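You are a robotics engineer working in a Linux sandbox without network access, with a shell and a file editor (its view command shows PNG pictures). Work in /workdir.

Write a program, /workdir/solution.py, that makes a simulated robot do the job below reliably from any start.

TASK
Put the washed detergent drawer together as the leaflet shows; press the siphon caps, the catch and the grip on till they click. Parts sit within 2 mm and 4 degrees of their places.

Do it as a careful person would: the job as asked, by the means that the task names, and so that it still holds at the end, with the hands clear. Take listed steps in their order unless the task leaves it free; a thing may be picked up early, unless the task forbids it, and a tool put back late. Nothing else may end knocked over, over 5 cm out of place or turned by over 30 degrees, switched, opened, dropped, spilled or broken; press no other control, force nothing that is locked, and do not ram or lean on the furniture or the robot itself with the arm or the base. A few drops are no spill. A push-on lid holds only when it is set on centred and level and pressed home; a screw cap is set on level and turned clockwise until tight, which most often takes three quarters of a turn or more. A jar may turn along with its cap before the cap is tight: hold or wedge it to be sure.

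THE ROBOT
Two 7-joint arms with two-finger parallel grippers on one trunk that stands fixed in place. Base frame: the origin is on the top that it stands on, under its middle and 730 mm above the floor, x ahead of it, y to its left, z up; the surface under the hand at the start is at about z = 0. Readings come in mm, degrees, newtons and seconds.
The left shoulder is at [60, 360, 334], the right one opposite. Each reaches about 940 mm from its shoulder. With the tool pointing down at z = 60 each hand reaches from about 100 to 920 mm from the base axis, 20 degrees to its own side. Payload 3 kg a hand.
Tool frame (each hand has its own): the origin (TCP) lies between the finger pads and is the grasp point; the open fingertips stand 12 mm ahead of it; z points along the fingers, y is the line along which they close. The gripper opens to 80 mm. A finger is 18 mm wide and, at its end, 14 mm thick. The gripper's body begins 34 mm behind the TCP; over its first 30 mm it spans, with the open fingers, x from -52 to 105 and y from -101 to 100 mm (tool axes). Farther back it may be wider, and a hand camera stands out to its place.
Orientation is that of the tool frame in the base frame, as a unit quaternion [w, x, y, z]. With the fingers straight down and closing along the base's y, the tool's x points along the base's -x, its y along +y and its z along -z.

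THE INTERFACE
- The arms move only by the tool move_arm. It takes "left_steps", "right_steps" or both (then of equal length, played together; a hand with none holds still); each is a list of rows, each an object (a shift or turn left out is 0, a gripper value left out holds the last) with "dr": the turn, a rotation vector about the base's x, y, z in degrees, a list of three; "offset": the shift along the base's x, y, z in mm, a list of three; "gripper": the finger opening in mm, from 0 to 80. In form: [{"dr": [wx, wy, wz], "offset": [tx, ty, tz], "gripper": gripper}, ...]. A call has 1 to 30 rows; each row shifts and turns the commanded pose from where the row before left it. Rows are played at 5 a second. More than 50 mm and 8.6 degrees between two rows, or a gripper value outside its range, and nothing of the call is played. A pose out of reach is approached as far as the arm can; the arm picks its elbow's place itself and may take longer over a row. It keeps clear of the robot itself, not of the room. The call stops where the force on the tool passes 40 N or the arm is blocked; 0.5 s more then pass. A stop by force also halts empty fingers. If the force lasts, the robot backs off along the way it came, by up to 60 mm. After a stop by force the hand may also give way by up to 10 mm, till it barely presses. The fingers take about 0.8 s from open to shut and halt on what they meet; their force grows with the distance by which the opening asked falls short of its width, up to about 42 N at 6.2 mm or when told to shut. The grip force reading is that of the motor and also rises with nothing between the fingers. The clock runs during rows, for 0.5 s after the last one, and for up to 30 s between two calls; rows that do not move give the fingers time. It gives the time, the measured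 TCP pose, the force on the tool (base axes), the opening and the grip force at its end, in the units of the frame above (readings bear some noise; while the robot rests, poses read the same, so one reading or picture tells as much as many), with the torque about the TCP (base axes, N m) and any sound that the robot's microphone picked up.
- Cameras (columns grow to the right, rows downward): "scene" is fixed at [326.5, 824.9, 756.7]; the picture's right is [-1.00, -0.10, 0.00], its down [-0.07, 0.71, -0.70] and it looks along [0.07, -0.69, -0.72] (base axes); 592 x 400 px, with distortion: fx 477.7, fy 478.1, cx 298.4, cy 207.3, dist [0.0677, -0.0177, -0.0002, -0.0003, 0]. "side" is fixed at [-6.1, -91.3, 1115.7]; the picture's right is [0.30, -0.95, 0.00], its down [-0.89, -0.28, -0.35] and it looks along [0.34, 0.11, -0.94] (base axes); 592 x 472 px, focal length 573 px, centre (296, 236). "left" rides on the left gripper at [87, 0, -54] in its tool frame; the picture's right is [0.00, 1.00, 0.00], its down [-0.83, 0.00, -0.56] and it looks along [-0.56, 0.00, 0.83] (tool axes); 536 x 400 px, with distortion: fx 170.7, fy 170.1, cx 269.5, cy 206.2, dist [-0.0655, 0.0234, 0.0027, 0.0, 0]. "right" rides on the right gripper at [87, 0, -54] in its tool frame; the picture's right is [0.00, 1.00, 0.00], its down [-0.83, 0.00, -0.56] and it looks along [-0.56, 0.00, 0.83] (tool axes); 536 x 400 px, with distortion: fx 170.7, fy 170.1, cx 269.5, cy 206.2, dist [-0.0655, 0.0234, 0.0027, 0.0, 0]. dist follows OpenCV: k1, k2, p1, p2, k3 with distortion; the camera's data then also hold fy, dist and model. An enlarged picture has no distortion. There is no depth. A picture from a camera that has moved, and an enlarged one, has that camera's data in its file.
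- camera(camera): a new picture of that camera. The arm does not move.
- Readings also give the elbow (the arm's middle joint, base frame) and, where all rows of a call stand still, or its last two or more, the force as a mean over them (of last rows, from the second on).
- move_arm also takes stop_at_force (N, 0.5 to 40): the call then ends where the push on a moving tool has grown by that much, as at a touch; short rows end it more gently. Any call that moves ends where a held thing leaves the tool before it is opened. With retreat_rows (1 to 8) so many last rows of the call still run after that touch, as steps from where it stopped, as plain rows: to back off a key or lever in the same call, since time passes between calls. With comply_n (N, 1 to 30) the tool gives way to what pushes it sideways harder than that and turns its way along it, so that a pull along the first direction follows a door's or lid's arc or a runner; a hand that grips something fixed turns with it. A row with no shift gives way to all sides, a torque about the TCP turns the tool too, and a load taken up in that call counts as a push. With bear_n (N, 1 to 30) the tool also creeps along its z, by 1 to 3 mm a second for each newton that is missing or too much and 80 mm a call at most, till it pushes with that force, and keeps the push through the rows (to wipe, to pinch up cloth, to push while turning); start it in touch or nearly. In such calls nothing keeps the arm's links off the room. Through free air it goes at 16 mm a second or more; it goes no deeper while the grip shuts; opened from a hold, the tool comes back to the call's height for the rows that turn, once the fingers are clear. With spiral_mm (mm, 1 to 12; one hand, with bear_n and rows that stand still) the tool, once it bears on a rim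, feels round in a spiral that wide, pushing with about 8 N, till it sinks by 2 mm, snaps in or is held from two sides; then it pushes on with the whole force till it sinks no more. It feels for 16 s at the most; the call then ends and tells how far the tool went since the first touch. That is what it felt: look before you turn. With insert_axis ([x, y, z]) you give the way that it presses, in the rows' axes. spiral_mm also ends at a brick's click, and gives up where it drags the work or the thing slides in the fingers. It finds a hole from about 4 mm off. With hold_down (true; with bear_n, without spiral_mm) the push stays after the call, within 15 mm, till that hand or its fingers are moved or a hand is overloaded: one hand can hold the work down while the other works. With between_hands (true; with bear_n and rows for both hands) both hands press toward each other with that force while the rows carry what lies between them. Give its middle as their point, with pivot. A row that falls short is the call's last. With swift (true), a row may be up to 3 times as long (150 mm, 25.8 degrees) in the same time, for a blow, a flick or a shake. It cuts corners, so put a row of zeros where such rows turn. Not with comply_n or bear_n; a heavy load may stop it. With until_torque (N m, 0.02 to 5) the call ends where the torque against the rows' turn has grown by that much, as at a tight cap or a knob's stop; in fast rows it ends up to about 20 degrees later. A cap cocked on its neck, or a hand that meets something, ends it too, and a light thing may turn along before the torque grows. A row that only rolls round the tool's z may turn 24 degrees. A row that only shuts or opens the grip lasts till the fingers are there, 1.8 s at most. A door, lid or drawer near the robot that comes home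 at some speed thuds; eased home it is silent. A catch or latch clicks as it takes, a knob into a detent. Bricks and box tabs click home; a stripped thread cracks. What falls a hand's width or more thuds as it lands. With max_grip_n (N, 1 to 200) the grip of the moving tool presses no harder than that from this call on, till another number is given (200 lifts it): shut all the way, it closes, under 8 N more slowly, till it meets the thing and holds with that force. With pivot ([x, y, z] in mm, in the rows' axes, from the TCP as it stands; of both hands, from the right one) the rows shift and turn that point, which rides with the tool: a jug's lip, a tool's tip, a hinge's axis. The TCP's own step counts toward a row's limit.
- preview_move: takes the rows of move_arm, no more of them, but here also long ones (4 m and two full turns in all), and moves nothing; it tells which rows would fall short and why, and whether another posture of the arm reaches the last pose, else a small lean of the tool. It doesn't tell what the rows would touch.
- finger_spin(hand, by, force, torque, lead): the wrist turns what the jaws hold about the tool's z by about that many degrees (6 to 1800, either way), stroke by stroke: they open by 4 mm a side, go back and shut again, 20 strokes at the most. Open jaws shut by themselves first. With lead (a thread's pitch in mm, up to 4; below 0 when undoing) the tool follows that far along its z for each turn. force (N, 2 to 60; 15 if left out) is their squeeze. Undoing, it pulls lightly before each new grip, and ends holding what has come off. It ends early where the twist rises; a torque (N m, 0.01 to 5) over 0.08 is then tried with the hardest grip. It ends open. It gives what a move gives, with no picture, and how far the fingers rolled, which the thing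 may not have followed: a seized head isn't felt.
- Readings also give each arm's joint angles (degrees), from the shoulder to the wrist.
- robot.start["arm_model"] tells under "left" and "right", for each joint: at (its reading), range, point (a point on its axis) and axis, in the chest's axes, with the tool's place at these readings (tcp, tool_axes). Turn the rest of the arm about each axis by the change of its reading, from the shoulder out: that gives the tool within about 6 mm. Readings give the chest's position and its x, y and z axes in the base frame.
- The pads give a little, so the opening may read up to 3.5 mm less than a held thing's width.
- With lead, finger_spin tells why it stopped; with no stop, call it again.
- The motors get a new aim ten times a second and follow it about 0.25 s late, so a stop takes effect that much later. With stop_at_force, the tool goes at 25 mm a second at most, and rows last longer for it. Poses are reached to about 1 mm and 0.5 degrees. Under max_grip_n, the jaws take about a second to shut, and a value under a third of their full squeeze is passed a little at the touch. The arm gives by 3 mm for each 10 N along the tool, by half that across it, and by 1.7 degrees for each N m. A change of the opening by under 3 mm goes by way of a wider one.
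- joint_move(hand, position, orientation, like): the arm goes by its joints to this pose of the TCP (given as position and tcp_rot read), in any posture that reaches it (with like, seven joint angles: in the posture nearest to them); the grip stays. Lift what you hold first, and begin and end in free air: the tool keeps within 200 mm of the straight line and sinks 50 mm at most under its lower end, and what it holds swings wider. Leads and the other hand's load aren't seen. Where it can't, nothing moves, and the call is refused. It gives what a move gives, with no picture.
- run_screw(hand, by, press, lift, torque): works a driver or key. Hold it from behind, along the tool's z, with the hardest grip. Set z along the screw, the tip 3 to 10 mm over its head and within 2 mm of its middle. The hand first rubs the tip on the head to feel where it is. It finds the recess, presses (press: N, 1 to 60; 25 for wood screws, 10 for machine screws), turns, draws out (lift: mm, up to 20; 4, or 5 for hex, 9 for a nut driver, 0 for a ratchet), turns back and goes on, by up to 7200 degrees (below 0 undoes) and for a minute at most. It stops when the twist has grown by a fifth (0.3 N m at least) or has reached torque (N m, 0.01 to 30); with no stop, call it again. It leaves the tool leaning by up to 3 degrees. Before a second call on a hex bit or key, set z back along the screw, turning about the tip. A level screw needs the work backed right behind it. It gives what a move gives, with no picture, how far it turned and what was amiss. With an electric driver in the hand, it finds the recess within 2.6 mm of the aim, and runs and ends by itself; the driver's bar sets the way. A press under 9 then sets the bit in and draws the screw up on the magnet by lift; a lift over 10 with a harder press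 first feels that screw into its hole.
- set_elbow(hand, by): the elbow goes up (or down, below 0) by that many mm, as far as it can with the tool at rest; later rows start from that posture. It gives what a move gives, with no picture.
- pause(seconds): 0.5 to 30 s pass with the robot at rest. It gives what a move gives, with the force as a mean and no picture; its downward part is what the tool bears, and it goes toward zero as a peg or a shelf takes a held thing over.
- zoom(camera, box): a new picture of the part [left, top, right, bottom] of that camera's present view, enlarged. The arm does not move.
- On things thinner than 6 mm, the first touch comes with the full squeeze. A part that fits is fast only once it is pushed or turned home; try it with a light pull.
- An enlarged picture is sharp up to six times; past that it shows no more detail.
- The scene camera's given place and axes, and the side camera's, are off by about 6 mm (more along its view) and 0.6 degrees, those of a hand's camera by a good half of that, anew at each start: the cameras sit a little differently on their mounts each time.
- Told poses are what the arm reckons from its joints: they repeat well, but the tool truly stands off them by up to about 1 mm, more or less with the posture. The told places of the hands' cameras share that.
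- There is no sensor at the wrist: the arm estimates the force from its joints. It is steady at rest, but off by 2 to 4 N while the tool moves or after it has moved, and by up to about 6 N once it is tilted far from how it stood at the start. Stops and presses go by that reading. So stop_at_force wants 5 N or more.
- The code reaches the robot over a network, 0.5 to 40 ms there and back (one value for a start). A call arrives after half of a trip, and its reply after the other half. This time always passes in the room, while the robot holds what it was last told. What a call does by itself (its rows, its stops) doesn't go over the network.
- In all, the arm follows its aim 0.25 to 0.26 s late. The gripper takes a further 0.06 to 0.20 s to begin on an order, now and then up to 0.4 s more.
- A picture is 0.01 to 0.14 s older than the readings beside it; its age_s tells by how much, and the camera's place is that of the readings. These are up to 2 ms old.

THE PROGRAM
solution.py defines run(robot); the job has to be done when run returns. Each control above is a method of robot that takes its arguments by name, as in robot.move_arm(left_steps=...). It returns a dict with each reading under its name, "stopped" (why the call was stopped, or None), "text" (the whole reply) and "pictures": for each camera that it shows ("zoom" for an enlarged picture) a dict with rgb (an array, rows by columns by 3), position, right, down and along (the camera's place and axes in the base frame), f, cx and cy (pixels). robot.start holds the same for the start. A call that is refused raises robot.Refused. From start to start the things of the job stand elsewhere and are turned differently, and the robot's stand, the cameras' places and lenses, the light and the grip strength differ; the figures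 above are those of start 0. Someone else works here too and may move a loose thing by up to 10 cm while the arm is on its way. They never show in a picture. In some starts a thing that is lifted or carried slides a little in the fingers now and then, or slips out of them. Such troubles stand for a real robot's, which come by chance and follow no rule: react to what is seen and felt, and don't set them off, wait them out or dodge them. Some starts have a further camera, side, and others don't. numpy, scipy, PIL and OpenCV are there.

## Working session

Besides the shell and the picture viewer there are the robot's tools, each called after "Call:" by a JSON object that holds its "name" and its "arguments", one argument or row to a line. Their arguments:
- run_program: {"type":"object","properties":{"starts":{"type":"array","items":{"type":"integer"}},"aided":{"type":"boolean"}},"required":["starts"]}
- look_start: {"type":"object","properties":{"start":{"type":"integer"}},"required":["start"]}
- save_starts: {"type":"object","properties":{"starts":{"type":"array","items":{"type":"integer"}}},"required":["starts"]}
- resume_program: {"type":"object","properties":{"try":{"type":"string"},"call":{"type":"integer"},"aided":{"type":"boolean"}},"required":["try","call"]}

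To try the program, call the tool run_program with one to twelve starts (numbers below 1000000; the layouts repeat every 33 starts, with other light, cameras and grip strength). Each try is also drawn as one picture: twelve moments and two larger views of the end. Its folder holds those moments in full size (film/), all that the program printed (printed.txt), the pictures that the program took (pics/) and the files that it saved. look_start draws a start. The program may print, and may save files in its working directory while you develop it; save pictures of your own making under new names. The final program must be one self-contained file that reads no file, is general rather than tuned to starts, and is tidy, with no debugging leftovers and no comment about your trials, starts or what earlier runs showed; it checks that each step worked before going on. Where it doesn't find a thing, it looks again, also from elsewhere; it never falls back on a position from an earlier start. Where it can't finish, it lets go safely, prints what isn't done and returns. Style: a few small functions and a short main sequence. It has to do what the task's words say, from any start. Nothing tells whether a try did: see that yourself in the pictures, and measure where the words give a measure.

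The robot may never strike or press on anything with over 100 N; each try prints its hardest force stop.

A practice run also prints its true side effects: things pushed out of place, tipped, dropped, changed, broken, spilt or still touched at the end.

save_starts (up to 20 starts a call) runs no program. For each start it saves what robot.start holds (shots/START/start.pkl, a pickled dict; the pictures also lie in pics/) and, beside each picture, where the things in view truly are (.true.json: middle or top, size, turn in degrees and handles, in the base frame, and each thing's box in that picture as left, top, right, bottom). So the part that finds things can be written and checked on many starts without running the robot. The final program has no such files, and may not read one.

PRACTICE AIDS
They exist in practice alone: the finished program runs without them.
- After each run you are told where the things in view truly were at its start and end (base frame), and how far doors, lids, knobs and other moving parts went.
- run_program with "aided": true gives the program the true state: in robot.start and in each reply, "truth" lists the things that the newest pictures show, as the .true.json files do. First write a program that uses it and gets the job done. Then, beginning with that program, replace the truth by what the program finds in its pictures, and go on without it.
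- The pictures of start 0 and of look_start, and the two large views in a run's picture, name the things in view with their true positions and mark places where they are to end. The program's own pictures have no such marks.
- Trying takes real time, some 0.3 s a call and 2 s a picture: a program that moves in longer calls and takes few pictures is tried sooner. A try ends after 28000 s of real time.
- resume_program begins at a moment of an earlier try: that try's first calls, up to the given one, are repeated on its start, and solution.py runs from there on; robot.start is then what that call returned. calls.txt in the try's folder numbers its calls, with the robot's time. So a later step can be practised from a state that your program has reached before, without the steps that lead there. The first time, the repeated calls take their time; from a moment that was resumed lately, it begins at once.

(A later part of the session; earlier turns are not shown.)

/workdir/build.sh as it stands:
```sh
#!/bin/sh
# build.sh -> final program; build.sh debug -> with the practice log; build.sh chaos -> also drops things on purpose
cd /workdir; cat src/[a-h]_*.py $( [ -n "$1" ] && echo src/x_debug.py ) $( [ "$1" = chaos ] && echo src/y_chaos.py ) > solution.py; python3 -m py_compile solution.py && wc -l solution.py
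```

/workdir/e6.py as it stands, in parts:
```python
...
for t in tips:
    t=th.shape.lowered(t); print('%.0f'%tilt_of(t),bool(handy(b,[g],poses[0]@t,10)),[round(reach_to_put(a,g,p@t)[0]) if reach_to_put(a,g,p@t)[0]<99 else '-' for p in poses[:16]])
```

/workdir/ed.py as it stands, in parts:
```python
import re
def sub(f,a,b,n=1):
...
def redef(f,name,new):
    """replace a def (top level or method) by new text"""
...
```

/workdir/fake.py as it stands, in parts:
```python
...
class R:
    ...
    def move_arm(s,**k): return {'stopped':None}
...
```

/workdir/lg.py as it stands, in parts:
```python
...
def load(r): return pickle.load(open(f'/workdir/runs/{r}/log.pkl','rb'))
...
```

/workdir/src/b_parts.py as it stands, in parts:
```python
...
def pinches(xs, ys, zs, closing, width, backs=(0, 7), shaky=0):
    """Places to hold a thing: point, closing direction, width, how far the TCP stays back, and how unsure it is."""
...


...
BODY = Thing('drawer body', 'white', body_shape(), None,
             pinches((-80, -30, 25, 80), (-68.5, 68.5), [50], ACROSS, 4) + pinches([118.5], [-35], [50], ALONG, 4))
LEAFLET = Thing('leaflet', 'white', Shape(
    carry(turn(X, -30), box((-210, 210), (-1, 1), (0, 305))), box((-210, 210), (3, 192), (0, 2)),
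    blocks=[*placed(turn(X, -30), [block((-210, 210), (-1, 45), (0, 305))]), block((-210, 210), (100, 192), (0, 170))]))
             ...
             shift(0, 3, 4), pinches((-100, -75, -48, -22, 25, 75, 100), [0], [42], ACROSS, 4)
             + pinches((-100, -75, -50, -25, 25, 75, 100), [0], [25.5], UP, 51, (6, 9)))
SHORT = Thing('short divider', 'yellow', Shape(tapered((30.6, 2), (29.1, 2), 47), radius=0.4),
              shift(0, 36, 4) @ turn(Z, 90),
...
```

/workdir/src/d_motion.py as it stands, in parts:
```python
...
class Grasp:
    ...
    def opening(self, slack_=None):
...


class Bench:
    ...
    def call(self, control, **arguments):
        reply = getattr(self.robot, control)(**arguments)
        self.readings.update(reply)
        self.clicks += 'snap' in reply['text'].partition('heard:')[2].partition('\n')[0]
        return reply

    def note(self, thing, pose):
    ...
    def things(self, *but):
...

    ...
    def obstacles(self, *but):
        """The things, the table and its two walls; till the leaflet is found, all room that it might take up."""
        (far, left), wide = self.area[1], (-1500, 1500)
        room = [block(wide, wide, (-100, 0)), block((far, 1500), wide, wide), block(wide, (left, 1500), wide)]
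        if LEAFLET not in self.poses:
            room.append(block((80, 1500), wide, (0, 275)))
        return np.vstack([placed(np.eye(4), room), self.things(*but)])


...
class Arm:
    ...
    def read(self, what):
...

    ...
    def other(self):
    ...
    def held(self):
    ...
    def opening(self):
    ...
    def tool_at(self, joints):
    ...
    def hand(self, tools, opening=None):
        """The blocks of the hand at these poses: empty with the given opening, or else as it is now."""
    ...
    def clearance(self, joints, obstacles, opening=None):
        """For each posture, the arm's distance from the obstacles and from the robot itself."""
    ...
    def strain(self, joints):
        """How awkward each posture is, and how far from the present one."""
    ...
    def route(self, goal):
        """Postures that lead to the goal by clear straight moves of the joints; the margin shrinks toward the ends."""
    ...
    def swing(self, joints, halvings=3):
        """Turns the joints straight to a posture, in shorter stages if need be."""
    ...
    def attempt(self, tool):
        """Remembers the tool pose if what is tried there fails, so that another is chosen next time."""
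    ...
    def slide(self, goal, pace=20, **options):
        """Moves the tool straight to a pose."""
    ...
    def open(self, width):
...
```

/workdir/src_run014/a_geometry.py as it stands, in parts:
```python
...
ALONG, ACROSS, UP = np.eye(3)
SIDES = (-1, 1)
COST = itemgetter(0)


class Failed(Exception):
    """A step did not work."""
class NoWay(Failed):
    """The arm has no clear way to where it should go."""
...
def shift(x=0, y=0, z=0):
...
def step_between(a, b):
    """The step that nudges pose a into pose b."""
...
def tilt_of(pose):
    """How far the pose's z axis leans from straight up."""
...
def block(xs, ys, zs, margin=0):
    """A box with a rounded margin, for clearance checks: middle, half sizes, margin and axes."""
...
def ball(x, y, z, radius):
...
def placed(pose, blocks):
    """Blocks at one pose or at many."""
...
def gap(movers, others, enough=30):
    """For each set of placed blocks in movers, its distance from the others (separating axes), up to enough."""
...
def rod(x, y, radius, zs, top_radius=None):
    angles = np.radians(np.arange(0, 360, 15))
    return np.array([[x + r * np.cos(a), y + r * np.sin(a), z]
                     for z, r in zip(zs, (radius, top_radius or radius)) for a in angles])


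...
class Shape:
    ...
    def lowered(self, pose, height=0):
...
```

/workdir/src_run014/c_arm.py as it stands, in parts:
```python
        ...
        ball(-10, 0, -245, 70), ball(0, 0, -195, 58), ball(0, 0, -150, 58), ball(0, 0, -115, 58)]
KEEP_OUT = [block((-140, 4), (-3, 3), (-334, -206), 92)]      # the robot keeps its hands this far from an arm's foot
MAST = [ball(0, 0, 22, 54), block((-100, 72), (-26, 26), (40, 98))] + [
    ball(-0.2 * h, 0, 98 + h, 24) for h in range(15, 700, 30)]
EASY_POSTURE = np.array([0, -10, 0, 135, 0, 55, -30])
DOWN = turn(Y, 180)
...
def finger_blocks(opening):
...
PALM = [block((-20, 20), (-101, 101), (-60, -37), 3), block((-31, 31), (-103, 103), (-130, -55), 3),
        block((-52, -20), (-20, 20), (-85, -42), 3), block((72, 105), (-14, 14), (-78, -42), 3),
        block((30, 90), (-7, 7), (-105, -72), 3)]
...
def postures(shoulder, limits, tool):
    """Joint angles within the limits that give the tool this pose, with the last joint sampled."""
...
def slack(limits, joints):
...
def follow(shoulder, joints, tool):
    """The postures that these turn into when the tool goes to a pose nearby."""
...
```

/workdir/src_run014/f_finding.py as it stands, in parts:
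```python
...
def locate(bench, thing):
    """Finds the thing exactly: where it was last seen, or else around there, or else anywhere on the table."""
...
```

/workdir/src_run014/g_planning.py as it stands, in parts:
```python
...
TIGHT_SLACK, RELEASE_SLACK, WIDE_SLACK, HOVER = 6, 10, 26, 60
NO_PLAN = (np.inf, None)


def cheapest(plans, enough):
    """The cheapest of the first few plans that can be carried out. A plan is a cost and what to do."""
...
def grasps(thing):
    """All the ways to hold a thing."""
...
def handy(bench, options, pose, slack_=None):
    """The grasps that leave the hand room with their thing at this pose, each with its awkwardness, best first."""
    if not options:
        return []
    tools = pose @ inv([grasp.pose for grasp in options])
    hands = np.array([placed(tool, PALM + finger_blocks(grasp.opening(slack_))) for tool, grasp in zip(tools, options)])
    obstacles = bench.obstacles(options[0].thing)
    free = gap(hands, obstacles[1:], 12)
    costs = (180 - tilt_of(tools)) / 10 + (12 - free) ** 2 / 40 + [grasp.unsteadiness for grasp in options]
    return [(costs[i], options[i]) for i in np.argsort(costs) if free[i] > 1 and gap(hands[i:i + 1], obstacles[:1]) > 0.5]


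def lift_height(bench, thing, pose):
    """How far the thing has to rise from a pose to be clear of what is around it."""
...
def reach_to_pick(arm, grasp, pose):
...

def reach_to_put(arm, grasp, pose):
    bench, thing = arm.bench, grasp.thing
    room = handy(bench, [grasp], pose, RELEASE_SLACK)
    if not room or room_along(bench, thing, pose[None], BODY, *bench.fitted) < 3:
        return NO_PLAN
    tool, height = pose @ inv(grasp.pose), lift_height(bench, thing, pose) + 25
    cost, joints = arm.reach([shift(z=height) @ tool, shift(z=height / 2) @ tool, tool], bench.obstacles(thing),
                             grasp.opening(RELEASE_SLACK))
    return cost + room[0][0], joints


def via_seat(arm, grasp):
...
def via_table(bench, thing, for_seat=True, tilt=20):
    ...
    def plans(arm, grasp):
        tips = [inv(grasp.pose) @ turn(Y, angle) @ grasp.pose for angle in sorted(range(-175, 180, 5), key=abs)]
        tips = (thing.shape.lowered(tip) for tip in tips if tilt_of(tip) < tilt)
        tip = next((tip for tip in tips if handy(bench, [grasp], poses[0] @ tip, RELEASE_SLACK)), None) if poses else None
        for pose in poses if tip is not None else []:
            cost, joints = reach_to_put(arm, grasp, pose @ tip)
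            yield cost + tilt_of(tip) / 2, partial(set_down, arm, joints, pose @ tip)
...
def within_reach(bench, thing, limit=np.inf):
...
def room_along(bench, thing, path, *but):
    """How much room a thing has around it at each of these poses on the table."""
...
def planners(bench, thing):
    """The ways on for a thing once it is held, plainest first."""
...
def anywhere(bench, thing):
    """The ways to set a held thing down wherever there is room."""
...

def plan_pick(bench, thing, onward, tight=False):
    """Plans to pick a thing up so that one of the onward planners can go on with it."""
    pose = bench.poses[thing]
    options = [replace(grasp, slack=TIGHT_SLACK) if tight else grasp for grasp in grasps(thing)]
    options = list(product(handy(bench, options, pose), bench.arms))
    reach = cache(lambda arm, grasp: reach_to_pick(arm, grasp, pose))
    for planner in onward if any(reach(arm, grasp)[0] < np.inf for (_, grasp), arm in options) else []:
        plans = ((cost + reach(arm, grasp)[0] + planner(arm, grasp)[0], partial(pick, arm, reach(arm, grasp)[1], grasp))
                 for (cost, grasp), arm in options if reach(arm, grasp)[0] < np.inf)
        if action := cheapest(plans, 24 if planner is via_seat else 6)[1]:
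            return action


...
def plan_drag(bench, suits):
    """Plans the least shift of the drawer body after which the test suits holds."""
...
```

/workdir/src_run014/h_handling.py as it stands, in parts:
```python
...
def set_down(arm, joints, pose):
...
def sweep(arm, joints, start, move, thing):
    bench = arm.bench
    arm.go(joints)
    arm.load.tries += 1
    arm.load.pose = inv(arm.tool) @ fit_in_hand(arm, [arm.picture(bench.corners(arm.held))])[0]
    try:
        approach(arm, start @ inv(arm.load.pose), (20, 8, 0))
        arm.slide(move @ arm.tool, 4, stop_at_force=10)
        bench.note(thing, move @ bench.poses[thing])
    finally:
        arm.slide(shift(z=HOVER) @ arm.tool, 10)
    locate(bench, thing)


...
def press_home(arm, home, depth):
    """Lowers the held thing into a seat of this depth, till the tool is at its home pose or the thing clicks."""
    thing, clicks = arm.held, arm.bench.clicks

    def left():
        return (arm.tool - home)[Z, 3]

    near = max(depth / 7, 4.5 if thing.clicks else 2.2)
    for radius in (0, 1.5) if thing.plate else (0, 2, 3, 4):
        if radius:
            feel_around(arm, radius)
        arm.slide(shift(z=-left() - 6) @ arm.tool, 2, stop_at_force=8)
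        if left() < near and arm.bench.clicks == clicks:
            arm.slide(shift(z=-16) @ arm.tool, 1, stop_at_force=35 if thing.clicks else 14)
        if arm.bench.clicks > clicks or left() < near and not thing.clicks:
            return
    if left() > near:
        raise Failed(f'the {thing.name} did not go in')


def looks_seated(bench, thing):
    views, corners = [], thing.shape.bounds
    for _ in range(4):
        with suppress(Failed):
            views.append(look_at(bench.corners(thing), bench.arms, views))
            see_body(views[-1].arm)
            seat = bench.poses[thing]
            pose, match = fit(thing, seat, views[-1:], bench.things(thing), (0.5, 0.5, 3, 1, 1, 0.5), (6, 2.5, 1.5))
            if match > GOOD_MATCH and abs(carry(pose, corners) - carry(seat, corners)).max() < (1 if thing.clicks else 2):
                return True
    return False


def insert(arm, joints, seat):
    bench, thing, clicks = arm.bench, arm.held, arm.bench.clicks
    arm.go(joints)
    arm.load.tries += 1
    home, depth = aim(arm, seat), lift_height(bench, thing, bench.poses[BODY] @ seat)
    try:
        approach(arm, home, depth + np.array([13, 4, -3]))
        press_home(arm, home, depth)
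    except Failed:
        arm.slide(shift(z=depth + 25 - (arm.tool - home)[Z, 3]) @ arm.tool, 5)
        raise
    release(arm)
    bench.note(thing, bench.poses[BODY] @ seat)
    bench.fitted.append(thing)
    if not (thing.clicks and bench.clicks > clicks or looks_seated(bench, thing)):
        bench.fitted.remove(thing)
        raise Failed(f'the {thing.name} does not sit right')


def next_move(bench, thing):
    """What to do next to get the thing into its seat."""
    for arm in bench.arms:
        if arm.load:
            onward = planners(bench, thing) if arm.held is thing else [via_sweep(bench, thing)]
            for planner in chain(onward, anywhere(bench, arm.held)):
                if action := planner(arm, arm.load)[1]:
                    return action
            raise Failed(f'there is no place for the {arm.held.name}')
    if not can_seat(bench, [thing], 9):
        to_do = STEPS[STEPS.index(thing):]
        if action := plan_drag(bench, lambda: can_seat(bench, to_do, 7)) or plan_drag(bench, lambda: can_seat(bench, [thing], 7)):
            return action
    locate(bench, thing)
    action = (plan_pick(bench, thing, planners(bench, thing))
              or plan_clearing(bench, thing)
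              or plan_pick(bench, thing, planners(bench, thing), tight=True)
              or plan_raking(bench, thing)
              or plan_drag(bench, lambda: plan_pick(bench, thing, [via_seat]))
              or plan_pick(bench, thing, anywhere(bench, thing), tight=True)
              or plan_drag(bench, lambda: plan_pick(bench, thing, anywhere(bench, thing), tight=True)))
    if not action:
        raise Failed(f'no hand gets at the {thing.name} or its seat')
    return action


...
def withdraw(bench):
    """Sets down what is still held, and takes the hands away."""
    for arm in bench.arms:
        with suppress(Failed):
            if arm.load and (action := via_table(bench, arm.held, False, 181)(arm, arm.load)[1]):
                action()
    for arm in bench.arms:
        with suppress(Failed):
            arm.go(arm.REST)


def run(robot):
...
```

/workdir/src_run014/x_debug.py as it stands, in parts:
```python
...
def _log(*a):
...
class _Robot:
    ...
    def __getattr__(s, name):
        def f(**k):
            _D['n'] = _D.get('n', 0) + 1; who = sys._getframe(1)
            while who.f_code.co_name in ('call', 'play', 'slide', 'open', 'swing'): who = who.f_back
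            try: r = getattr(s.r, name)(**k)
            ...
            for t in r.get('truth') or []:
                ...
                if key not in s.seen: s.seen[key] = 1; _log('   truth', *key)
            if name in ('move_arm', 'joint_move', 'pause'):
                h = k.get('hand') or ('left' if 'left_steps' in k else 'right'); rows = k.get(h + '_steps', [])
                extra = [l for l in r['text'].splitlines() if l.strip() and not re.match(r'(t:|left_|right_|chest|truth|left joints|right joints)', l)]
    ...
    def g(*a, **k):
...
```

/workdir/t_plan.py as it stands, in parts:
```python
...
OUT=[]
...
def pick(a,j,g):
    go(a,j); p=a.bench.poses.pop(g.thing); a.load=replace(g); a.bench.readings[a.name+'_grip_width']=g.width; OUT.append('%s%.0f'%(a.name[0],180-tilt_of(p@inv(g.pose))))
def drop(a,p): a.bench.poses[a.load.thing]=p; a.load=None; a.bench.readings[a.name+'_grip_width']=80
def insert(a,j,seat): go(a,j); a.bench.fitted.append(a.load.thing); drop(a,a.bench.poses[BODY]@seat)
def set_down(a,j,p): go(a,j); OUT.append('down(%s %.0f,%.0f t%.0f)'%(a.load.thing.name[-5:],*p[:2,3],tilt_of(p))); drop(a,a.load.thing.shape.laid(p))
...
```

```bash
cd /workdir; python3 - <<'E'
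from ed import *
sub('a','np.arange(0, 360, 15))\n    return np.array([[x + r','np.arange(7.5, 360, 15))\n    return np.array([[x + r')
sub('b','''[25.5], UP, 51, (6, 9)))''','''[25.5], UP, 51, (6, 9))
             + pinches([0], [5.5], [24], ALONG, 12, (8, 10), 3) + pinches([50], [-5.5], [24], ALONG, 12, (8, 10), 3))''')
sub('d','''        self.clicks += 'snap' in reply['text'].partition('heard:')[2].partition('\\n')[0]
''','''        heard = reply['text'].partition('heard:')[2].partition('\\n')[0]
        self.clicks += heard.count('snap') - heard.count('pop')     # a part pops when it comes undone again
''')
redef('d','reach','''
    def risk(self, stroke):
        """Straight moves get stuck where the arm can fold up tight, and where they got stuck before."""
        x, y, z = (inv(stroke) @ self.shoulder)[:, :3, 3].T
        wrist_to_shoulder = np.hypot(np.hypot(x, y) - 88, z + 207).min()
        repeats = sum(norm(step_between(stroke, pose), axis=1).min() < 10 for pose in self.mishaps)
        return np.clip((245 - wrist_to_shoulder) / 12, 0, 4) ** 2 + 6 * repeats

    def reach(self, stroke, obstacles, opening=None):
        """The cost and posture at the stroke's first pose from which the tool best goes through the others."""
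        joints = postures(self.shoulder, self.limits, stroke[-1])
        cost = np.zeros(len(joints))
        for tool in reversed(stroke):
            if not len(joints):
                break
            joints = follow(self.shoulder, joints, tool)
            free, own = self.clearance(joints, obstacles, opening)
            missed = abs(self.tool_at(joints) - tool).max((1, 2))
            good = (free > 0.5) & (own > 8) & (slack(self.limits, joints) > 2) & (missed < 0.5)
            joints, cost = joints[good], np.maximum(cost, self.strain(joints) + (30 - own) ** 2 / 100)[good]
        return (cost.min() + self.risk(np.array(stroke)), joints[cost.argmin()]) if len(joints) else NO_PLAN
''')
sub('g','NO_PLAN = (np.inf, None)\n','')
sub('a','COST = itemgetter(0)\n','COST, NO_PLAN = itemgetter(0), (np.inf, None)\n')
redef('d','go','''
    def get_clear(self):
        """Lifts the hand straight up till it and its load touch nothing."""
        for _ in range(5):
            if gap(self.hand(self.tool[None]), self.bench.obstacles(self.held, self.other.held, LEAFLET)) > 1:
                return
            self.slide(shift(z=20) @ self.tool, 5, stop_at_force=12)
        raise NoWay(f'the {self.name} hand does not get clear')

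    def go(self, goal):
        """Moves through free air into a posture."""
        if abs(goal - self.joints).max() < 1:
            return
        if goal is not self.REST and not self.other.load:
            self.other.go(self.REST)
        self.get_clear()
        with self.attempt(self.tool_at(goal)):
            for via in self.route(goal):
                for joints in np.linspace(self.joints, via, 2 + int(norm(via - self.joints) / 90))[1:]:
                    self.swing(joints)
''')
sub('g','''        tip = next((tip for tip in tips if handy(bench, [grasp], poses[0] @ tip, RELEASE_SLACK)), None) if poses else None
        for pose in poses if tip is not None else []:
''','''        hand = placed(inv(grasp.pose), PALM + finger_blocks(grasp.opening(RELEASE_SLACK)))
        tips = (tip for tip in tips if gap(placed(tip[None], hand), TABLE) > 0.6)
        for tip, pose in product(islice(tips, 1), poses):
''')
sub('c','''EASY_POSTURE =''','''TABLE = np.array([block((-1500, 1500), (-1500, 1500), (-100, 0))])
EASY_POSTURE =''')
sub('d','''        room = [block(wide, wide, (-100, 0)), block((far, 1500), wide, wide), block(wide, (left, 1500), wide)]''','''        room = [block((far, 1500), wide, wide), block(wide, (left, 1500), wide)]''')
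sub('d','np.vstack([placed(np.eye(4), room), self.things(*but)])','np.vstack([TABLE, room, self.things(*but)])')
sub('g','''    obstacles = bench.obstacles(options[0].thing)
    free = gap(hands, obstacles[1:], 12)
''','''    free, above = gap(hands, bench.obstacles(options[0].thing)[1:], 12), gap(hands, TABLE, 1)
''')
sub('g','gap(hands[i:i + 1], obstacles[:1]) > 0.5]','above[i] > 0.5]')
sub('h','''        arm.slide(shift(z=HOVER) @ arm.tool, 10)
    locate(bench, thing)
''','''        arm.slide(shift(z=HOVER) @ arm.tool, 10)
''')
sub('h','''                action()
    for arm in bench.arms:
''','''                action()
        with suppress(Failed):
            if arm.load:
                set_down(arm, arm.joints, arm.held.shape.lowered(bench.poses[arm.held]))
    for arm in bench.arms:
''')
sub('h','''            return
    if left() > near:
        raise Failed(f'the {thing.name} did not go in')
''','''            return
    raise Failed(f'the {thing.name} did not go home')
''')
sub('h','if not (thing.clicks and bench.clicks > clicks or looks_seated(bench, thing)):','if not (bench.clicks > clicks if thing.clicks else looks_seated(bench, thing)):')
sub('h','.max() < (1 if thing.clicks else 2):','.max() < 2:')
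E
grep -n "placed(np.eye(4)" src/[a-h]_*.py; grep -n "own > " src_run014/d_motion.py; (python3 t_nr2.py 0 2 4 6 8 10 12 14 16 18 20 22 24 26 28 30 32 > p0.txt 2>&1 &  python3 t_nr2.py 1 3 5 7 9 11 13 15 17 19 21 23 25 27 29 31 > p1.txt 2>&1 & ) ; sleep 560; cat p0.txt p1.txt
```

```text
src/d_motion.py:157:        return np.vstack([placed(np.eye(4), MAST), self.other.outline(self.REST)])
src/e_vision.py:30:        self.robot = np.vstack([placed(np.eye(4), MAST)] + [each.outline(each.joints) for each in arm.bench.arms])
src/g_planning.py:19:        if gap(placed(tool[None], PALM + finger_blocks(width + 3)), placed(np.eye(4), thing.shape.blocks)) > 0.3:
src/g_planning.py:79:    room = gap(placed(np.eye(4), [ball(*place, 0) for place in places])[:, None], bench.surroundings(thing), 170)
182:            good = (free > 0.5) & (own > 5) & (slack(self.limits, joints) > 2) & (missed < 0.5)
0  | l0 | r15 | r15 | r0 | l0 | l0 | l0 | r0 | l0 23s
2  | r0 | r0 | r15 | r0 | l0 | r30 | r15 | pan drag[-3.  0. 12.] r0 | r0 37s
4  | div l15 down(vider 468,-375 t15) r0 | r15 | l0 | cap r0 down(panel 475,-375 t0) l45 down(n cap 600,-200 t0) r0 | l0 | r15 | r0 | r15 | gri l0 down( grip 300,-175 t0) r30 58s
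6  | l0 | r0 | r0 | r0 | r0 | r0 | l0 | r0 | r0 21s
8  | div r15 sweep[-16.  58.] down(panel 475,-275 t0) l15 | r15 | r15 | l0 | r0 | r15 | r0 | r0 | l0 109s
10  | r0 | r0 | r0 | l0 | l0 | cov r0 down(panel 475,-475 t0) r0 | l15 | r0 | l0 23s
12  | r0 | r0 | r0 | l0 | l0 | l0 | cat l0 down(catch 250,-225 t0) l0 | r0 | r0 29s
14  | r0 | r0 | r0 | r0 | r0 | l0 | l0 | r0 | l0 18s
16  | l0 | r0 | r0 | l0 | r0 | r0 | r15 | r0 | r0 16s
18  | div l60 down(vider 600,450 t0) l0 | r15 | r15 | r0 | r0 | l0 | l0 | r0 | l0 24s
20  | l0 | r0 | r0 | r0 | r0 | r15 | cat l0 sweep[ 26. -97.] down(panel 250,-175 t0) r0 | r15 | r15 77s
22  | div l15 down(vider 600,282 t15) l0 | r0 | r0 | l15 | l0 | r15 | r0 | l0 | r0 29s
24  | l0 | l0 | l0 | r0 | r0 | r30 | r15 | r0 | l0 23s
26  | div l0 over(75,-22) | l15 | l45 | r0 | r0 | r0 | cat drag[-0.  3. 12.] r0 down(catch 325,-125 t0) r0 | l0 | l0 51s
1  | r0 | r15 | r15 | l0 | r0 | l0 | cat r15 down(catch 225,-100 t0) r0 | r0 | r0 18s
3  | r0 | r0 | r0 | r15 | l0 | r15 | cat l30 down(catch 600,425 t0) l0 | r0 | l0 21s
5  | r0 | r15 | r15 | r0 | r0 | l0 | l0 | l0 | l0 23s
7  | r0 | r0 | r0 | r0 | r0 | r45 | r0 | r0 | r0 20s
9  | r0 | r0 | r0 | r0 | r15 | l0 | cat l15 down(catch 250,-250 t0) l0 | r0 | r0 20s
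11  | div r0 over(0,-75) | r0 | r0 | l0 | cap r60 down(n cap 600,-225 t0) r0 | r45 | l0 | l0 | r0 36s
13  | div l15 down(vider 595,455 t15) l0 | r0 | r0 | l0 | l0 | l0 | l0 | r0 | r0 25s
15  | l0 | r15 | r15 | l0 | r0 | l15 | l0 | r0 | r0 22s
17  | r0 | r0 | r0 | l0 | l0 | l0 | cat r0 sweep[  0. 100.] down(panel 375,-225 t0) l15 down(catch 300,-400 t0) l0 | l0 | l0 53s
19  | div r15 down(vider 593,250 t15) l30 | r15 | r0 | cap drag[17. 10. -0.] r0 | r0 | r0 | r0 | r0 | l0 35s
21  | r0 | r15 | r15 | r0 | r0 | r0 | cat drag[17.  0. 12.] r15 down(catch 600,-150 t0) r0 | r0 | gri l0 down( grip 400,-100 t0) r0 68s
23  | l15 | r15 | r15 | l0 | r0 | l15 | cat drag[-0.  3. 12.] r15 | r0 | r0 33s
25  | l0 | r0 | r0 | cap drag[20. -0.  0.] l15 | l0 | l15 | r45 | r0 | r0 77s
27  | l0 | r0 | r0 | r0 | r0 | l0 | l0 | l0 | l0 24s
29  | l0 | r0 | r0 | r0 | l0 | l0 | l0 | r0 | r15 20s
31  | l0 | r0 | r0 | l0 | l0 | l0 | l0 | r0 | r0 24s
```

```bash
cd /workdir; sleep 100; tail -3 p0.txt; python3 - <<'E'
from ed import *
sub('c','(-334, -206), 92)','(-334, -206), 89)')
sub('d','placed(np.eye(4), MAST)','MAST'); sub('e','placed(np.eye(4), MAST)','MAST')
sub('g','placed(np.eye(4), thing.shape.blocks)','thing.shape.blocks')
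sub('g','placed(np.eye(4), [ball(*place, 0) for place in places])[:, None]','np.array([[ball(*place, 0)] for place in places])')
s=open('t_plan.py').read()
s=s.replace("180-tilt_of(p@inv(g.pose))))","180-tilt_of(p@inv(g.pose)))+rk(a,p@inv(g.pose)))")
s=s.replace("def insert(a,j,seat): go(a,j);","def insert(a,j,seat): go(a,j); OUT[-1]+=rk(a,a.bench.poses[BODY]@seat@inv(a.load.pose)).replace('*','#');")
s=s.replace("OUT=[]\n","OUT=[]\ndef rk(a,t): r=a.risk(t[None]); return '*%.0f'%r if r>1 else ''\n")
open('t_plan.py','w').write(s)
E
(python3 t_nr2.py 4 8 20 26 28 30 > p0.txt 2>&1 &  python3 t_nr2.py 19 21 23 18 11 17 > p1.txt 2>&1 ; wait); sleep 60; cat p0.txt p1.txt
```

```text
28  | div l15 down(vider 600,432 t15) l0 | r0 | r0 | l30 | r0 | r0 | r30 | r0 | r0 35s
30  | l0 | l30 | l60 | l0 | r0 | r0 | cat drag[17. -7. 12.] l0 down(catch 375,50 t0) r15 | r0 | r0 48s
32  | r0 | r0 | r0 | r0 | r0 | l0 | cat l30 down(catch 300,-300 t0) l0 | l0 | l0 33s
4  | div l15 down(vider 468,-375 t15) r0 | r15 | l45*4 | cap r0 down(panel 475,-375 t0) l45 down(n cap 600,-200 t0) r0 | l0 | r15 | r0 | r15 | gri l0 down( grip 300,-175 t0) r30 81s
8  | div l15*16 down(vider 350,-425 t0) r15 | r15 | r15 | l0 | r0 | r15 | r0 | r0 | l0 32s
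20  | l0 | r0 | r0 | r0 | r0 | r15 | cat l45 down(catch 250,-175 t0) l0 | r0 | r15 36s
26  | div l0 over(75,-22) | l15 | l45 | r0 | r0 | r0 | cat drag[-0.  3. 12.] r0 down(catch 325,-125 t0) r0 | l0 | l0 53s
28  | div l15 down(vider 600,432 t15) l0 | r0 | r0 | l15 | r0 | r0 | r30 | r0 | r0 34s
30  | l0*16#16 | l30 | l60 | l0 | r0 | r0 | cat drag[17. -7. 12.] l0 down(catch 375,50 t0) r15 | r0 | r0 51s
19  | div r15 down(vider 593,250 t15) l30 | r15 | r0 | cap drag[17. 10. -0.] r0*16 | r0 | r0 | r0 | r0 | l0 54s
21  | r0 | r15 | r15 | r0 | r0 | r0 | cat drag[17.  0. 12.] r15 down(catch 600,-150 t0) r0 | r0 | gri l0 down( grip 400,-100 t0) r0 82s
23  | l15 | r15 | r15 | l0 | r0 | l15 | r0 | r0 | r0 33s
18  | div l60 down(vider 600,450 t0) l0 | r15 | r15 | r0 | r0 | l0 | l0 | r0 | l0 31s
11  | div r0 over(25,-48) | r0 | r0 | l0 | cap r60 down(n cap 600,-225 t0) r0 | r45 | l0 | l0 | r0 44s
17  | r0 | r0 | r0 | l0 | l0 | l0 | cat r0 sweep[  0. 100.] down(panel 375,-225 t0) l15 down(catch 300,-400 t0) l0 | l0 | l0#2 69s
```

```bash
cd /workdir; sed -n '138,146p' runs/014_start56/calls.txt | cut -c1-150; cat > src/p8.py <<'E'

def run(robot):
    import re
    def show(t,r): print(t,r['left_position'],r['left_joint angles'],r['left_elbow'],r['left_ft_force'],[l[:150] for l in r['text'].splitlines() if l.strip() and not re.match(r'(t:|left_|right_|chest|truth|left joints|right joints)', l)])
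    show('start',robot.start)
    show('elbow',robot.set_elbow(hand='left',by=-40))
    print(robot.preview_move(left_steps=[{'offset':[0,0,-2]}]*12)['text'][:300])
    show('down',robot.move_arm(left_steps=[{'offset':[0,0,-2]}]*10,stop_at_force=8))
    show('elbow',robot.set_elbow(hand='left',by=-80))
    for k in range(4): show('up',robot.move_arm(left_steps=[{'offset':[0,0,5]}]*4,stop_at_force=8))
    show('elbow',robot.set_elbow(hand='left',by=-80))
    for k in range(2): show('down',robot.move_arm(left_steps=[{'offset':[0,0,-20]}],stop_at_force=8))
E
cp src/p8.py solution.py
```

```text
138 320.9 s joint_move
139 321.8 s joint_move
140 322.8 s move_arm
141 323.6 s move_arm
142 325.6 s joint_move
143 327.6 s joint_move
144 327.6 s zoom
145 330.9 s joint_move
146 332.7 s joint_move
```

Call:
{"name": "resume_program", "arguments": {
  "try": "014_start56",
  "call": 143,
  "aided": true
}}

```text
start 56: the program ran to its end; ended at 309 s after 11 calls; force stops 0; side effects: dd cross is still touched; picture: runs/016_start56/film.png
truly, at the start (base frame, mm): detergent drawer body middle [208.0, 154.0, 28.0], turned -179.0 degrees; long divider middle [471.0, 419.0, 26.0], turned 95.0 degrees; short divider middle [348.0, 425.0, 29.0], turned -90.0 degrees; liquid gate middle [288.0, 425.0, 37.0], turned -90.0 degrees; filling cover middle [139.0, -180.0, 11.0], turned 102.0 degrees; front panel middle [433.0, 150.0, 41.0], turned -157.0 degrees; siphon cap middle [323.0, -165.0, 20.0], turned -25.0 degrees; siphon cap middle [146.0, 18.0, 20.0], turned -114.0 degrees; pull grip middle [494.0, -132.0, 8.0], turned 112.0 degrees; release catch middle [432.0, -321.0, 15.0], turned 44.0 degrees; leaflet middle [640.0, 224.0, 133.0], turned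 -95.0 degrees
truly, at the end (base frame, mm): detergent drawer body middle [280.0, 146.0, 28.0], turned -149.0 degrees; long divider middle [295.0, 151.0, 30.0], turned -148.0 degrees; short divider middle [221.0, 116.0, 105.0], turned 91.0 degrees; liquid gate middle [288.0, 425.0, 37.0], turned -90.0 degrees; filling cover middle [139.0, -180.0, 11.0], turned 102.0 degrees; front panel middle [445.0, 156.0, 42.0], turned -157.0 degrees; siphon cap middle [323.0, -165.0, 20.0], turned -25.0 degrees; siphon cap middle [146.0, 18.0, 20.0], turned -114.0 degrees; pull grip middle [494.0, -132.0, 8.0], turned 112.0 degrees; release catch middle [432.0, -321.0, 15.0], turned 44.0 degrees; leaflet middle [640.0, 224.0, 133.0], turned -95.0 degrees
start [221.2, 116.4, 127.1] [-2.6, 16.8, 68.3, 146.6, 148.0, -30.6, 3.6] [183.8, 288.9, 628.1] [0.2, -0.3, 0.1] ['stops so far: 1']
elbow [221.2, 116.6, 127.1] [-7.0, 20.1, 74.3, 147.6, 141.5, -32.3, 10.7] [198.1, 297.0, 623.0] [0.0, -0.4, 0.1] ['left hand out of reach, approached as far as the arm can: row 1', 'stops so far: 1']
every row is in reach
down [221.2, 116.4, 107.4] [0.1, 21.5, 67.6, 148.4, 136.8, -29.9, 15.8] [205.0, 283.9, 617.0] [0.2, -0.1, -0.6] ['stops so far: 1']
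elbow [221.2, 116.4, 107.2] [-3.5, 24.6, 72.2, 149.5, 130.9, -31.9, 21.9] [219.0, 290.8, 611.1] [0.8, -0.1, -0.7] ['left hand out of reach, approached as far as the arm can: row 1', 'stops so far: 1']
up [220.7, 115.7, 127.1] [-7.6, 20.9, 75.3, 147.8, 140.0, -32.7, 12.4] [201.8, 298.0, 622.1] [-0.3, 0.0, -0.1] ['stops so far: 1']
up [220.9, 116.3, 147.0] [-9.2, 13.6, 73.6, 145.5, 155.1, -32.7, -4.3] [167.9, 297.0, 636.0] [-0.7, 0.0, 0.7] ['stops so far: 1']
up [220.8, 116.5, 157.2] [-9.5, 8.8, 71.2, 144.7, 164.2, -32.7, -14.3] [147.0, 295.1, 641.9] [0.2, -0.3, 0.2] ['left hand out of reach, approached as far as the arm can: row 3 (row 3: joint 5, 6 at its end (1 is at the shoulder); short by 5.0 mm and 0.0 degrees)', 'stops so far: 1']
up [221.5, 116.3, 161.8] [-15.6, 8.1, 77.1, 145.0, 164.8, -32.7, -15.0] [141.8, 299.0, 643.9] [-0.2, -1.1, 0.6] ['left hand out of reach, approached as far as the arm can: row 2 (row 2: joint 5, 6 at its end (1 is at the shoulder); short by 5.0 mm and 1.0 degrees)', 'stops so far: 1']
elbow [221.6, 116.4, 161.8] [-15.6, 8.1, 77.1, 145.0, 164.8, -32.7, -15.0] [141.8, 299.0, 643.9] [-0.3, -1.0, 0.8] ['left hand out of reach, approached as far as the arm can: row 1', 'stops so far: 1']
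down [221.2, 116.0, 142.1] [-6.0, 11.8, 69.6, 146.0, 157.1, -30.4, -6.1] [159.8, 293.0, 636.9] [0.2, -1.6, -0.6] ['stops so far: 1']
down [221.3, 116.1, 121.9] [2.0, 14.7, 63.1, 146.9, 150.4, -28.0, 1.4] [174.0, 282.0, 629.9] [0.3, -0.8, 0.4] ['stops so far: 1']
```

```bash
cd /workdir; awk '$2>255 && $2<275' runs/014_start56/calls.txt
```

```text
119 255.8 s joint_move
120 255.8 s zoom
121 258.2 s move_arm
122 259.2 s move_arm
123 260.1 s move_arm
124 266.2 s move_arm
125 267.1 s move_arm
126 270.6 s move_arm
127 271.3 s move_arm
128 272.3 s pause
```

Call:
{"name": "resume_program", "arguments": {
  "try": "014_start56",
  "call": 124,
  "aided": true
}}

```text
start 56: the program ran to its end; ended at 278 s after 11 calls; force stops 0; side effects: dd cross is still touched; picture: runs/017_start56/film.png
truly, at the start (base frame, mm): detergent drawer body middle [208.0, 154.0, 28.0], turned -179.0 degrees; long divider middle [471.0, 419.0, 26.0], turned 95.0 degrees; short divider middle [348.0, 425.0, 29.0], turned -90.0 degrees; liquid gate middle [288.0, 425.0, 37.0], turned -90.0 degrees; filling cover middle [139.0, -180.0, 11.0], turned 102.0 degrees; front panel middle [433.0, 150.0, 41.0], turned -157.0 degrees; siphon cap middle [323.0, -165.0, 20.0], turned -25.0 degrees; siphon cap middle [146.0, 18.0, 20.0], turned -114.0 degrees; pull grip middle [494.0, -132.0, 8.0], turned 112.0 degrees; release catch middle [432.0, -321.0, 15.0], turned 44.0 degrees; leaflet middle [640.0, 224.0, 133.0], turned -95.0 degrees
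truly, at the end (base frame, mm): detergent drawer body middle [206.0, 154.0, 28.0], turned -179.0 degrees; long divider middle [220.0, 151.0, 30.0], turned -179.0 degrees; short divider middle [221.0, 117.0, 91.0], turned 91.0 degrees; liquid gate middle [288.0, 425.0, 37.0], turned -90.0 degrees; filling cover middle [139.0, -180.0, 11.0], turned 102.0 degrees; front panel middle [433.0, 150.0, 41.0], turned -157.0 degrees; siphon cap middle [323.0, -165.0, 20.0], turned -25.0 degrees; siphon cap middle [146.0, 18.0, 20.0], turned -114.0 degrees; pull grip middle [494.0, -132.0, 8.0], turned 112.0 degrees; release catch middle [432.0, -321.0, 15.0], turned 44.0 degrees; leaflet middle [640.0, 224.0, 133.0], turned -95.0 degrees
start [221.0, 117.2, 68.7] [156.6, -2.0, -106.2, 173.7, -19.6, 5.9, -199.5] [122.8, 300.9, 649.1] [-0.7, -0.2, -0.4] []
elbow [221.0, 117.2, 68.7] [156.6, -2.0, -106.2, 173.7, -19.6, 5.9, -199.5] [122.8, 300.9, 649.1] [-0.7, -0.1, -0.4] ['left hand out of reach, approached as far as the arm can: row 1']
every row is in reach
down [221.0, 117.2, 68.7] [156.6, -2.0, -106.2, 173.7, -19.6, 5.9, -199.5] [122.8, 300.9, 649.1] [-0.7, 0.1, -0.4] []
elbow [221.0, 117.2, 68.7] [156.6, -2.0, -106.2, 173.7, -19.6, 5.9, -199.5] [122.8, 300.9, 649.1] [-0.7, 0.1, -0.3] ['left hand out of reach, approached as far as the arm can: row 1']
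up [220.8, 116.8, 88.2] [112.9, -10.9, -69.7, 172.4, -42.4, 15.3, -184.3] [144.0, 358.7, 649.9] [-0.4, -0.9, 0.2] []
up [221.5, 117.1, 108.4] [105.1, -19.4, -63.5, 172.3, -47.5, 23.8, -181.3] [150.1, 409.0, 644.1] [-0.5, -0.8, 1.3] []
up [221.8, 117.7, 128.4] [100.7, -26.8, -59.2, 172.4, -48.3, 31.3, -181.1] [149.0, 450.0, 634.9] [-1.3, -1.3, 0.3] []
up [221.3, 117.1, 148.2] [98.1, -33.0, -55.7, 172.3, -47.2, 37.8, -181.5] [145.7, 482.0, 623.8] [-0.2, -1.5, -0.6] []
elbow [221.3, 117.1, 148.0] [106.2, -40.5, -66.0, 171.0, -57.4, 44.8, -174.8] [182.8, 511.8, 596.0] [-0.3, -1.3, -0.1] ['left hand out of reach, approached as far as the arm can: row 1']
down [221.3, 116.9, 128.1] [106.4, -30.9, -66.4, 171.5, -55.0, 35.1, -176.5] [170.0, 466.9, 621.9] [-0.5, -1.3, -0.3] []
down [221.1, 116.5, 108.3] [110.4, -22.7, -70.4, 171.4, -54.0, 26.7, -177.0] [165.9, 423.1, 636.0] [-0.6, -1.5, 0.4] []
```

```bash
cd /workdir; python3 - <<'E'
from ed import *
redef('d','risk','''
    def folding(self, tool):
        """A cost for tool poses at which the arm may fold up tight, where straight moves get stuck."""
        x, y, z = (inv(tool) @ self.shoulder)[:3, 3]
        wrist_to_shoulder = np.hypot(np.hypot(x, y) - 88, z + 207)
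        return np.clip((245 - wrist_to_shoulder) / 12, 0, 4) ** 2

    def misgiving(self, stroke):
        """A cost for going back to where something went wrong, the more so with the tool turned the same way."""
        steps = [step_between(np.array(stroke), pose) for pose in self.mishaps]
        return sum(3 for step in steps for part in (step, step[:, :3]) if norm(part, axis=1).min() < 12)
''')
sub('d','''        return (cost.min() + self.risk(np.array(stroke)), joints[cost.argmin()]) if len(joints) else NO_PLAN
''','''        risk = max(map(self.folding, stroke)) + self.misgiving(stroke)
        return (cost.min() + risk, joints[cost.argmin()]) if len(joints) else NO_PLAN
''')
redef('g','reach_to_put','''
def reach_to_put(arm, grasp, pose):
    bench, thing, tool = arm.bench, grasp.thing, pose @ inv(grasp.pose)
    room = arm.folding(tool) < 9 and handy(bench, [grasp], pose, RELEASE_SLACK)
    if not room or room_along(bench, thing, pose[None], BODY, *bench.fitted) < 3:
        return NO_PLAN
    height = lift_height(bench, thing, pose) + 25
    cost, joints = arm.reach([shift(z=height) @ tool, shift(z=height / 2) @ tool, tool], bench.obstacles(thing),
                             grasp.opening(RELEASE_SLACK))
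    return cost + room[0][0], joints
''')
redef('g','plan_pick','''
def plan_pick(bench, thing, onward, limit=np.inf, tight=False):
    """Plans to pick a thing up, at a cost under the limit, so that one of the onward planners can go on with it."""
    pose = bench.poses[thing]
    options = [replace(grasp, slack=TIGHT_SLACK) if tight else grasp for grasp in grasps(thing)]
    options = list(product(handy(bench, options, pose), bench.arms))
    reach = cache(lambda arm, grasp: reach_to_pick(arm, grasp, pose))

    def plans(planner):
        for (awkwardness, grasp), arm in options:
            cost, joints = reach(arm, grasp)
            if cost < limit:
                yield awkwardness + cost + planner(arm, grasp)[0], partial(pick, arm, joints, grasp)

    for planner in onward if any(reach(arm, grasp)[0] < limit for (_, grasp), arm in options) else []:
        if action := cheapest(plans(planner), 24 if planner is via_seat else 6)[1]:
            return action
''')
sub('h','''    action = (plan_pick(bench, thing, planners(bench, thing))
''','''    action = (plan_pick(bench, thing, planners(bench, thing), limit=12)
              or plan_pick(bench, thing, planners(bench, thing))
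''')
sub('h','''              or plan_drag(bench, lambda: plan_pick(bench, thing, [via_seat]))
''','''              or within_reach(bench, thing) and plan_drag(bench, lambda: plan_pick(bench, thing, [via_seat]))
''')
sub('h','''              or plan_drag(bench, lambda: plan_pick(bench, thing, anywhere(bench, thing), tight=True)))
''','''              or plan_drag(bench, lambda: within_reach(bench, thing)))
''')
s=open('t_plan.py').read().replace("a.risk(t[None])","a.folding(t)"); open('t_plan.py','w').write(s)
sub('x','''            if name in ('move_arm', 'joint_move', 'pause'):
''','''            if name == 'joint_move' and abs(np.subtract(k['like'], r[k['hand'] + '_joint angles'])).max() > 12: _log('   DEVIATES', np.array(k['like']), r[k['hand'] + '_joint angles'])
            if name == 'move_arm' and ('out of reach' in r['text'] or 'blocked' in r['text']): _log('   JOINTS', r['left_joint angles'], r['right_joint angles'])
            if name in ('move_arm', 'joint_move', 'pause'):
''')
E
(python3 t_nr2.py 8 30 > p0.txt 2>&1 &  python3 t_nr2.py 19 4 > p1.txt 2>&1 ; wait); sleep 5; cat p0.txt p1.txt; ./build.sh debug
```

```text
8  | div l15*16 down(vider 350,-425 t0) r15 | r15 | r15 | l0 | r0 | r15 | r0 | r0 | l0 37s
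30  | div l30 down(vider 600,-200 t0) r0 | l30 | l60 | l0 | r0 | r0 | cat drag[17. -7. 12.] l0 down(catch 375,50 t0) r15 | r0 | r0 60s
19  | div r15 down(vider 593,250 t15) l30 | r15 | r0 | cap drag[17. 10. -0.] l15 | r0 | r0 | r0 | r0 | l0 60s
4  | div l15 down(vider 468,-375 t15) r0 | r15 | l45*4 | cap r0 down(panel 475,-375 t0) l45 down(n cap 600,-200 t0) r0 | l0 | r15 | r0 | r15 | gri l0 down( grip 300,-175 t0) r30 77s
1712 solution.py
```

```bash
cd /workdir; rm -rf src_run018; cp -r src src_run018
```

```text
(no output)
```

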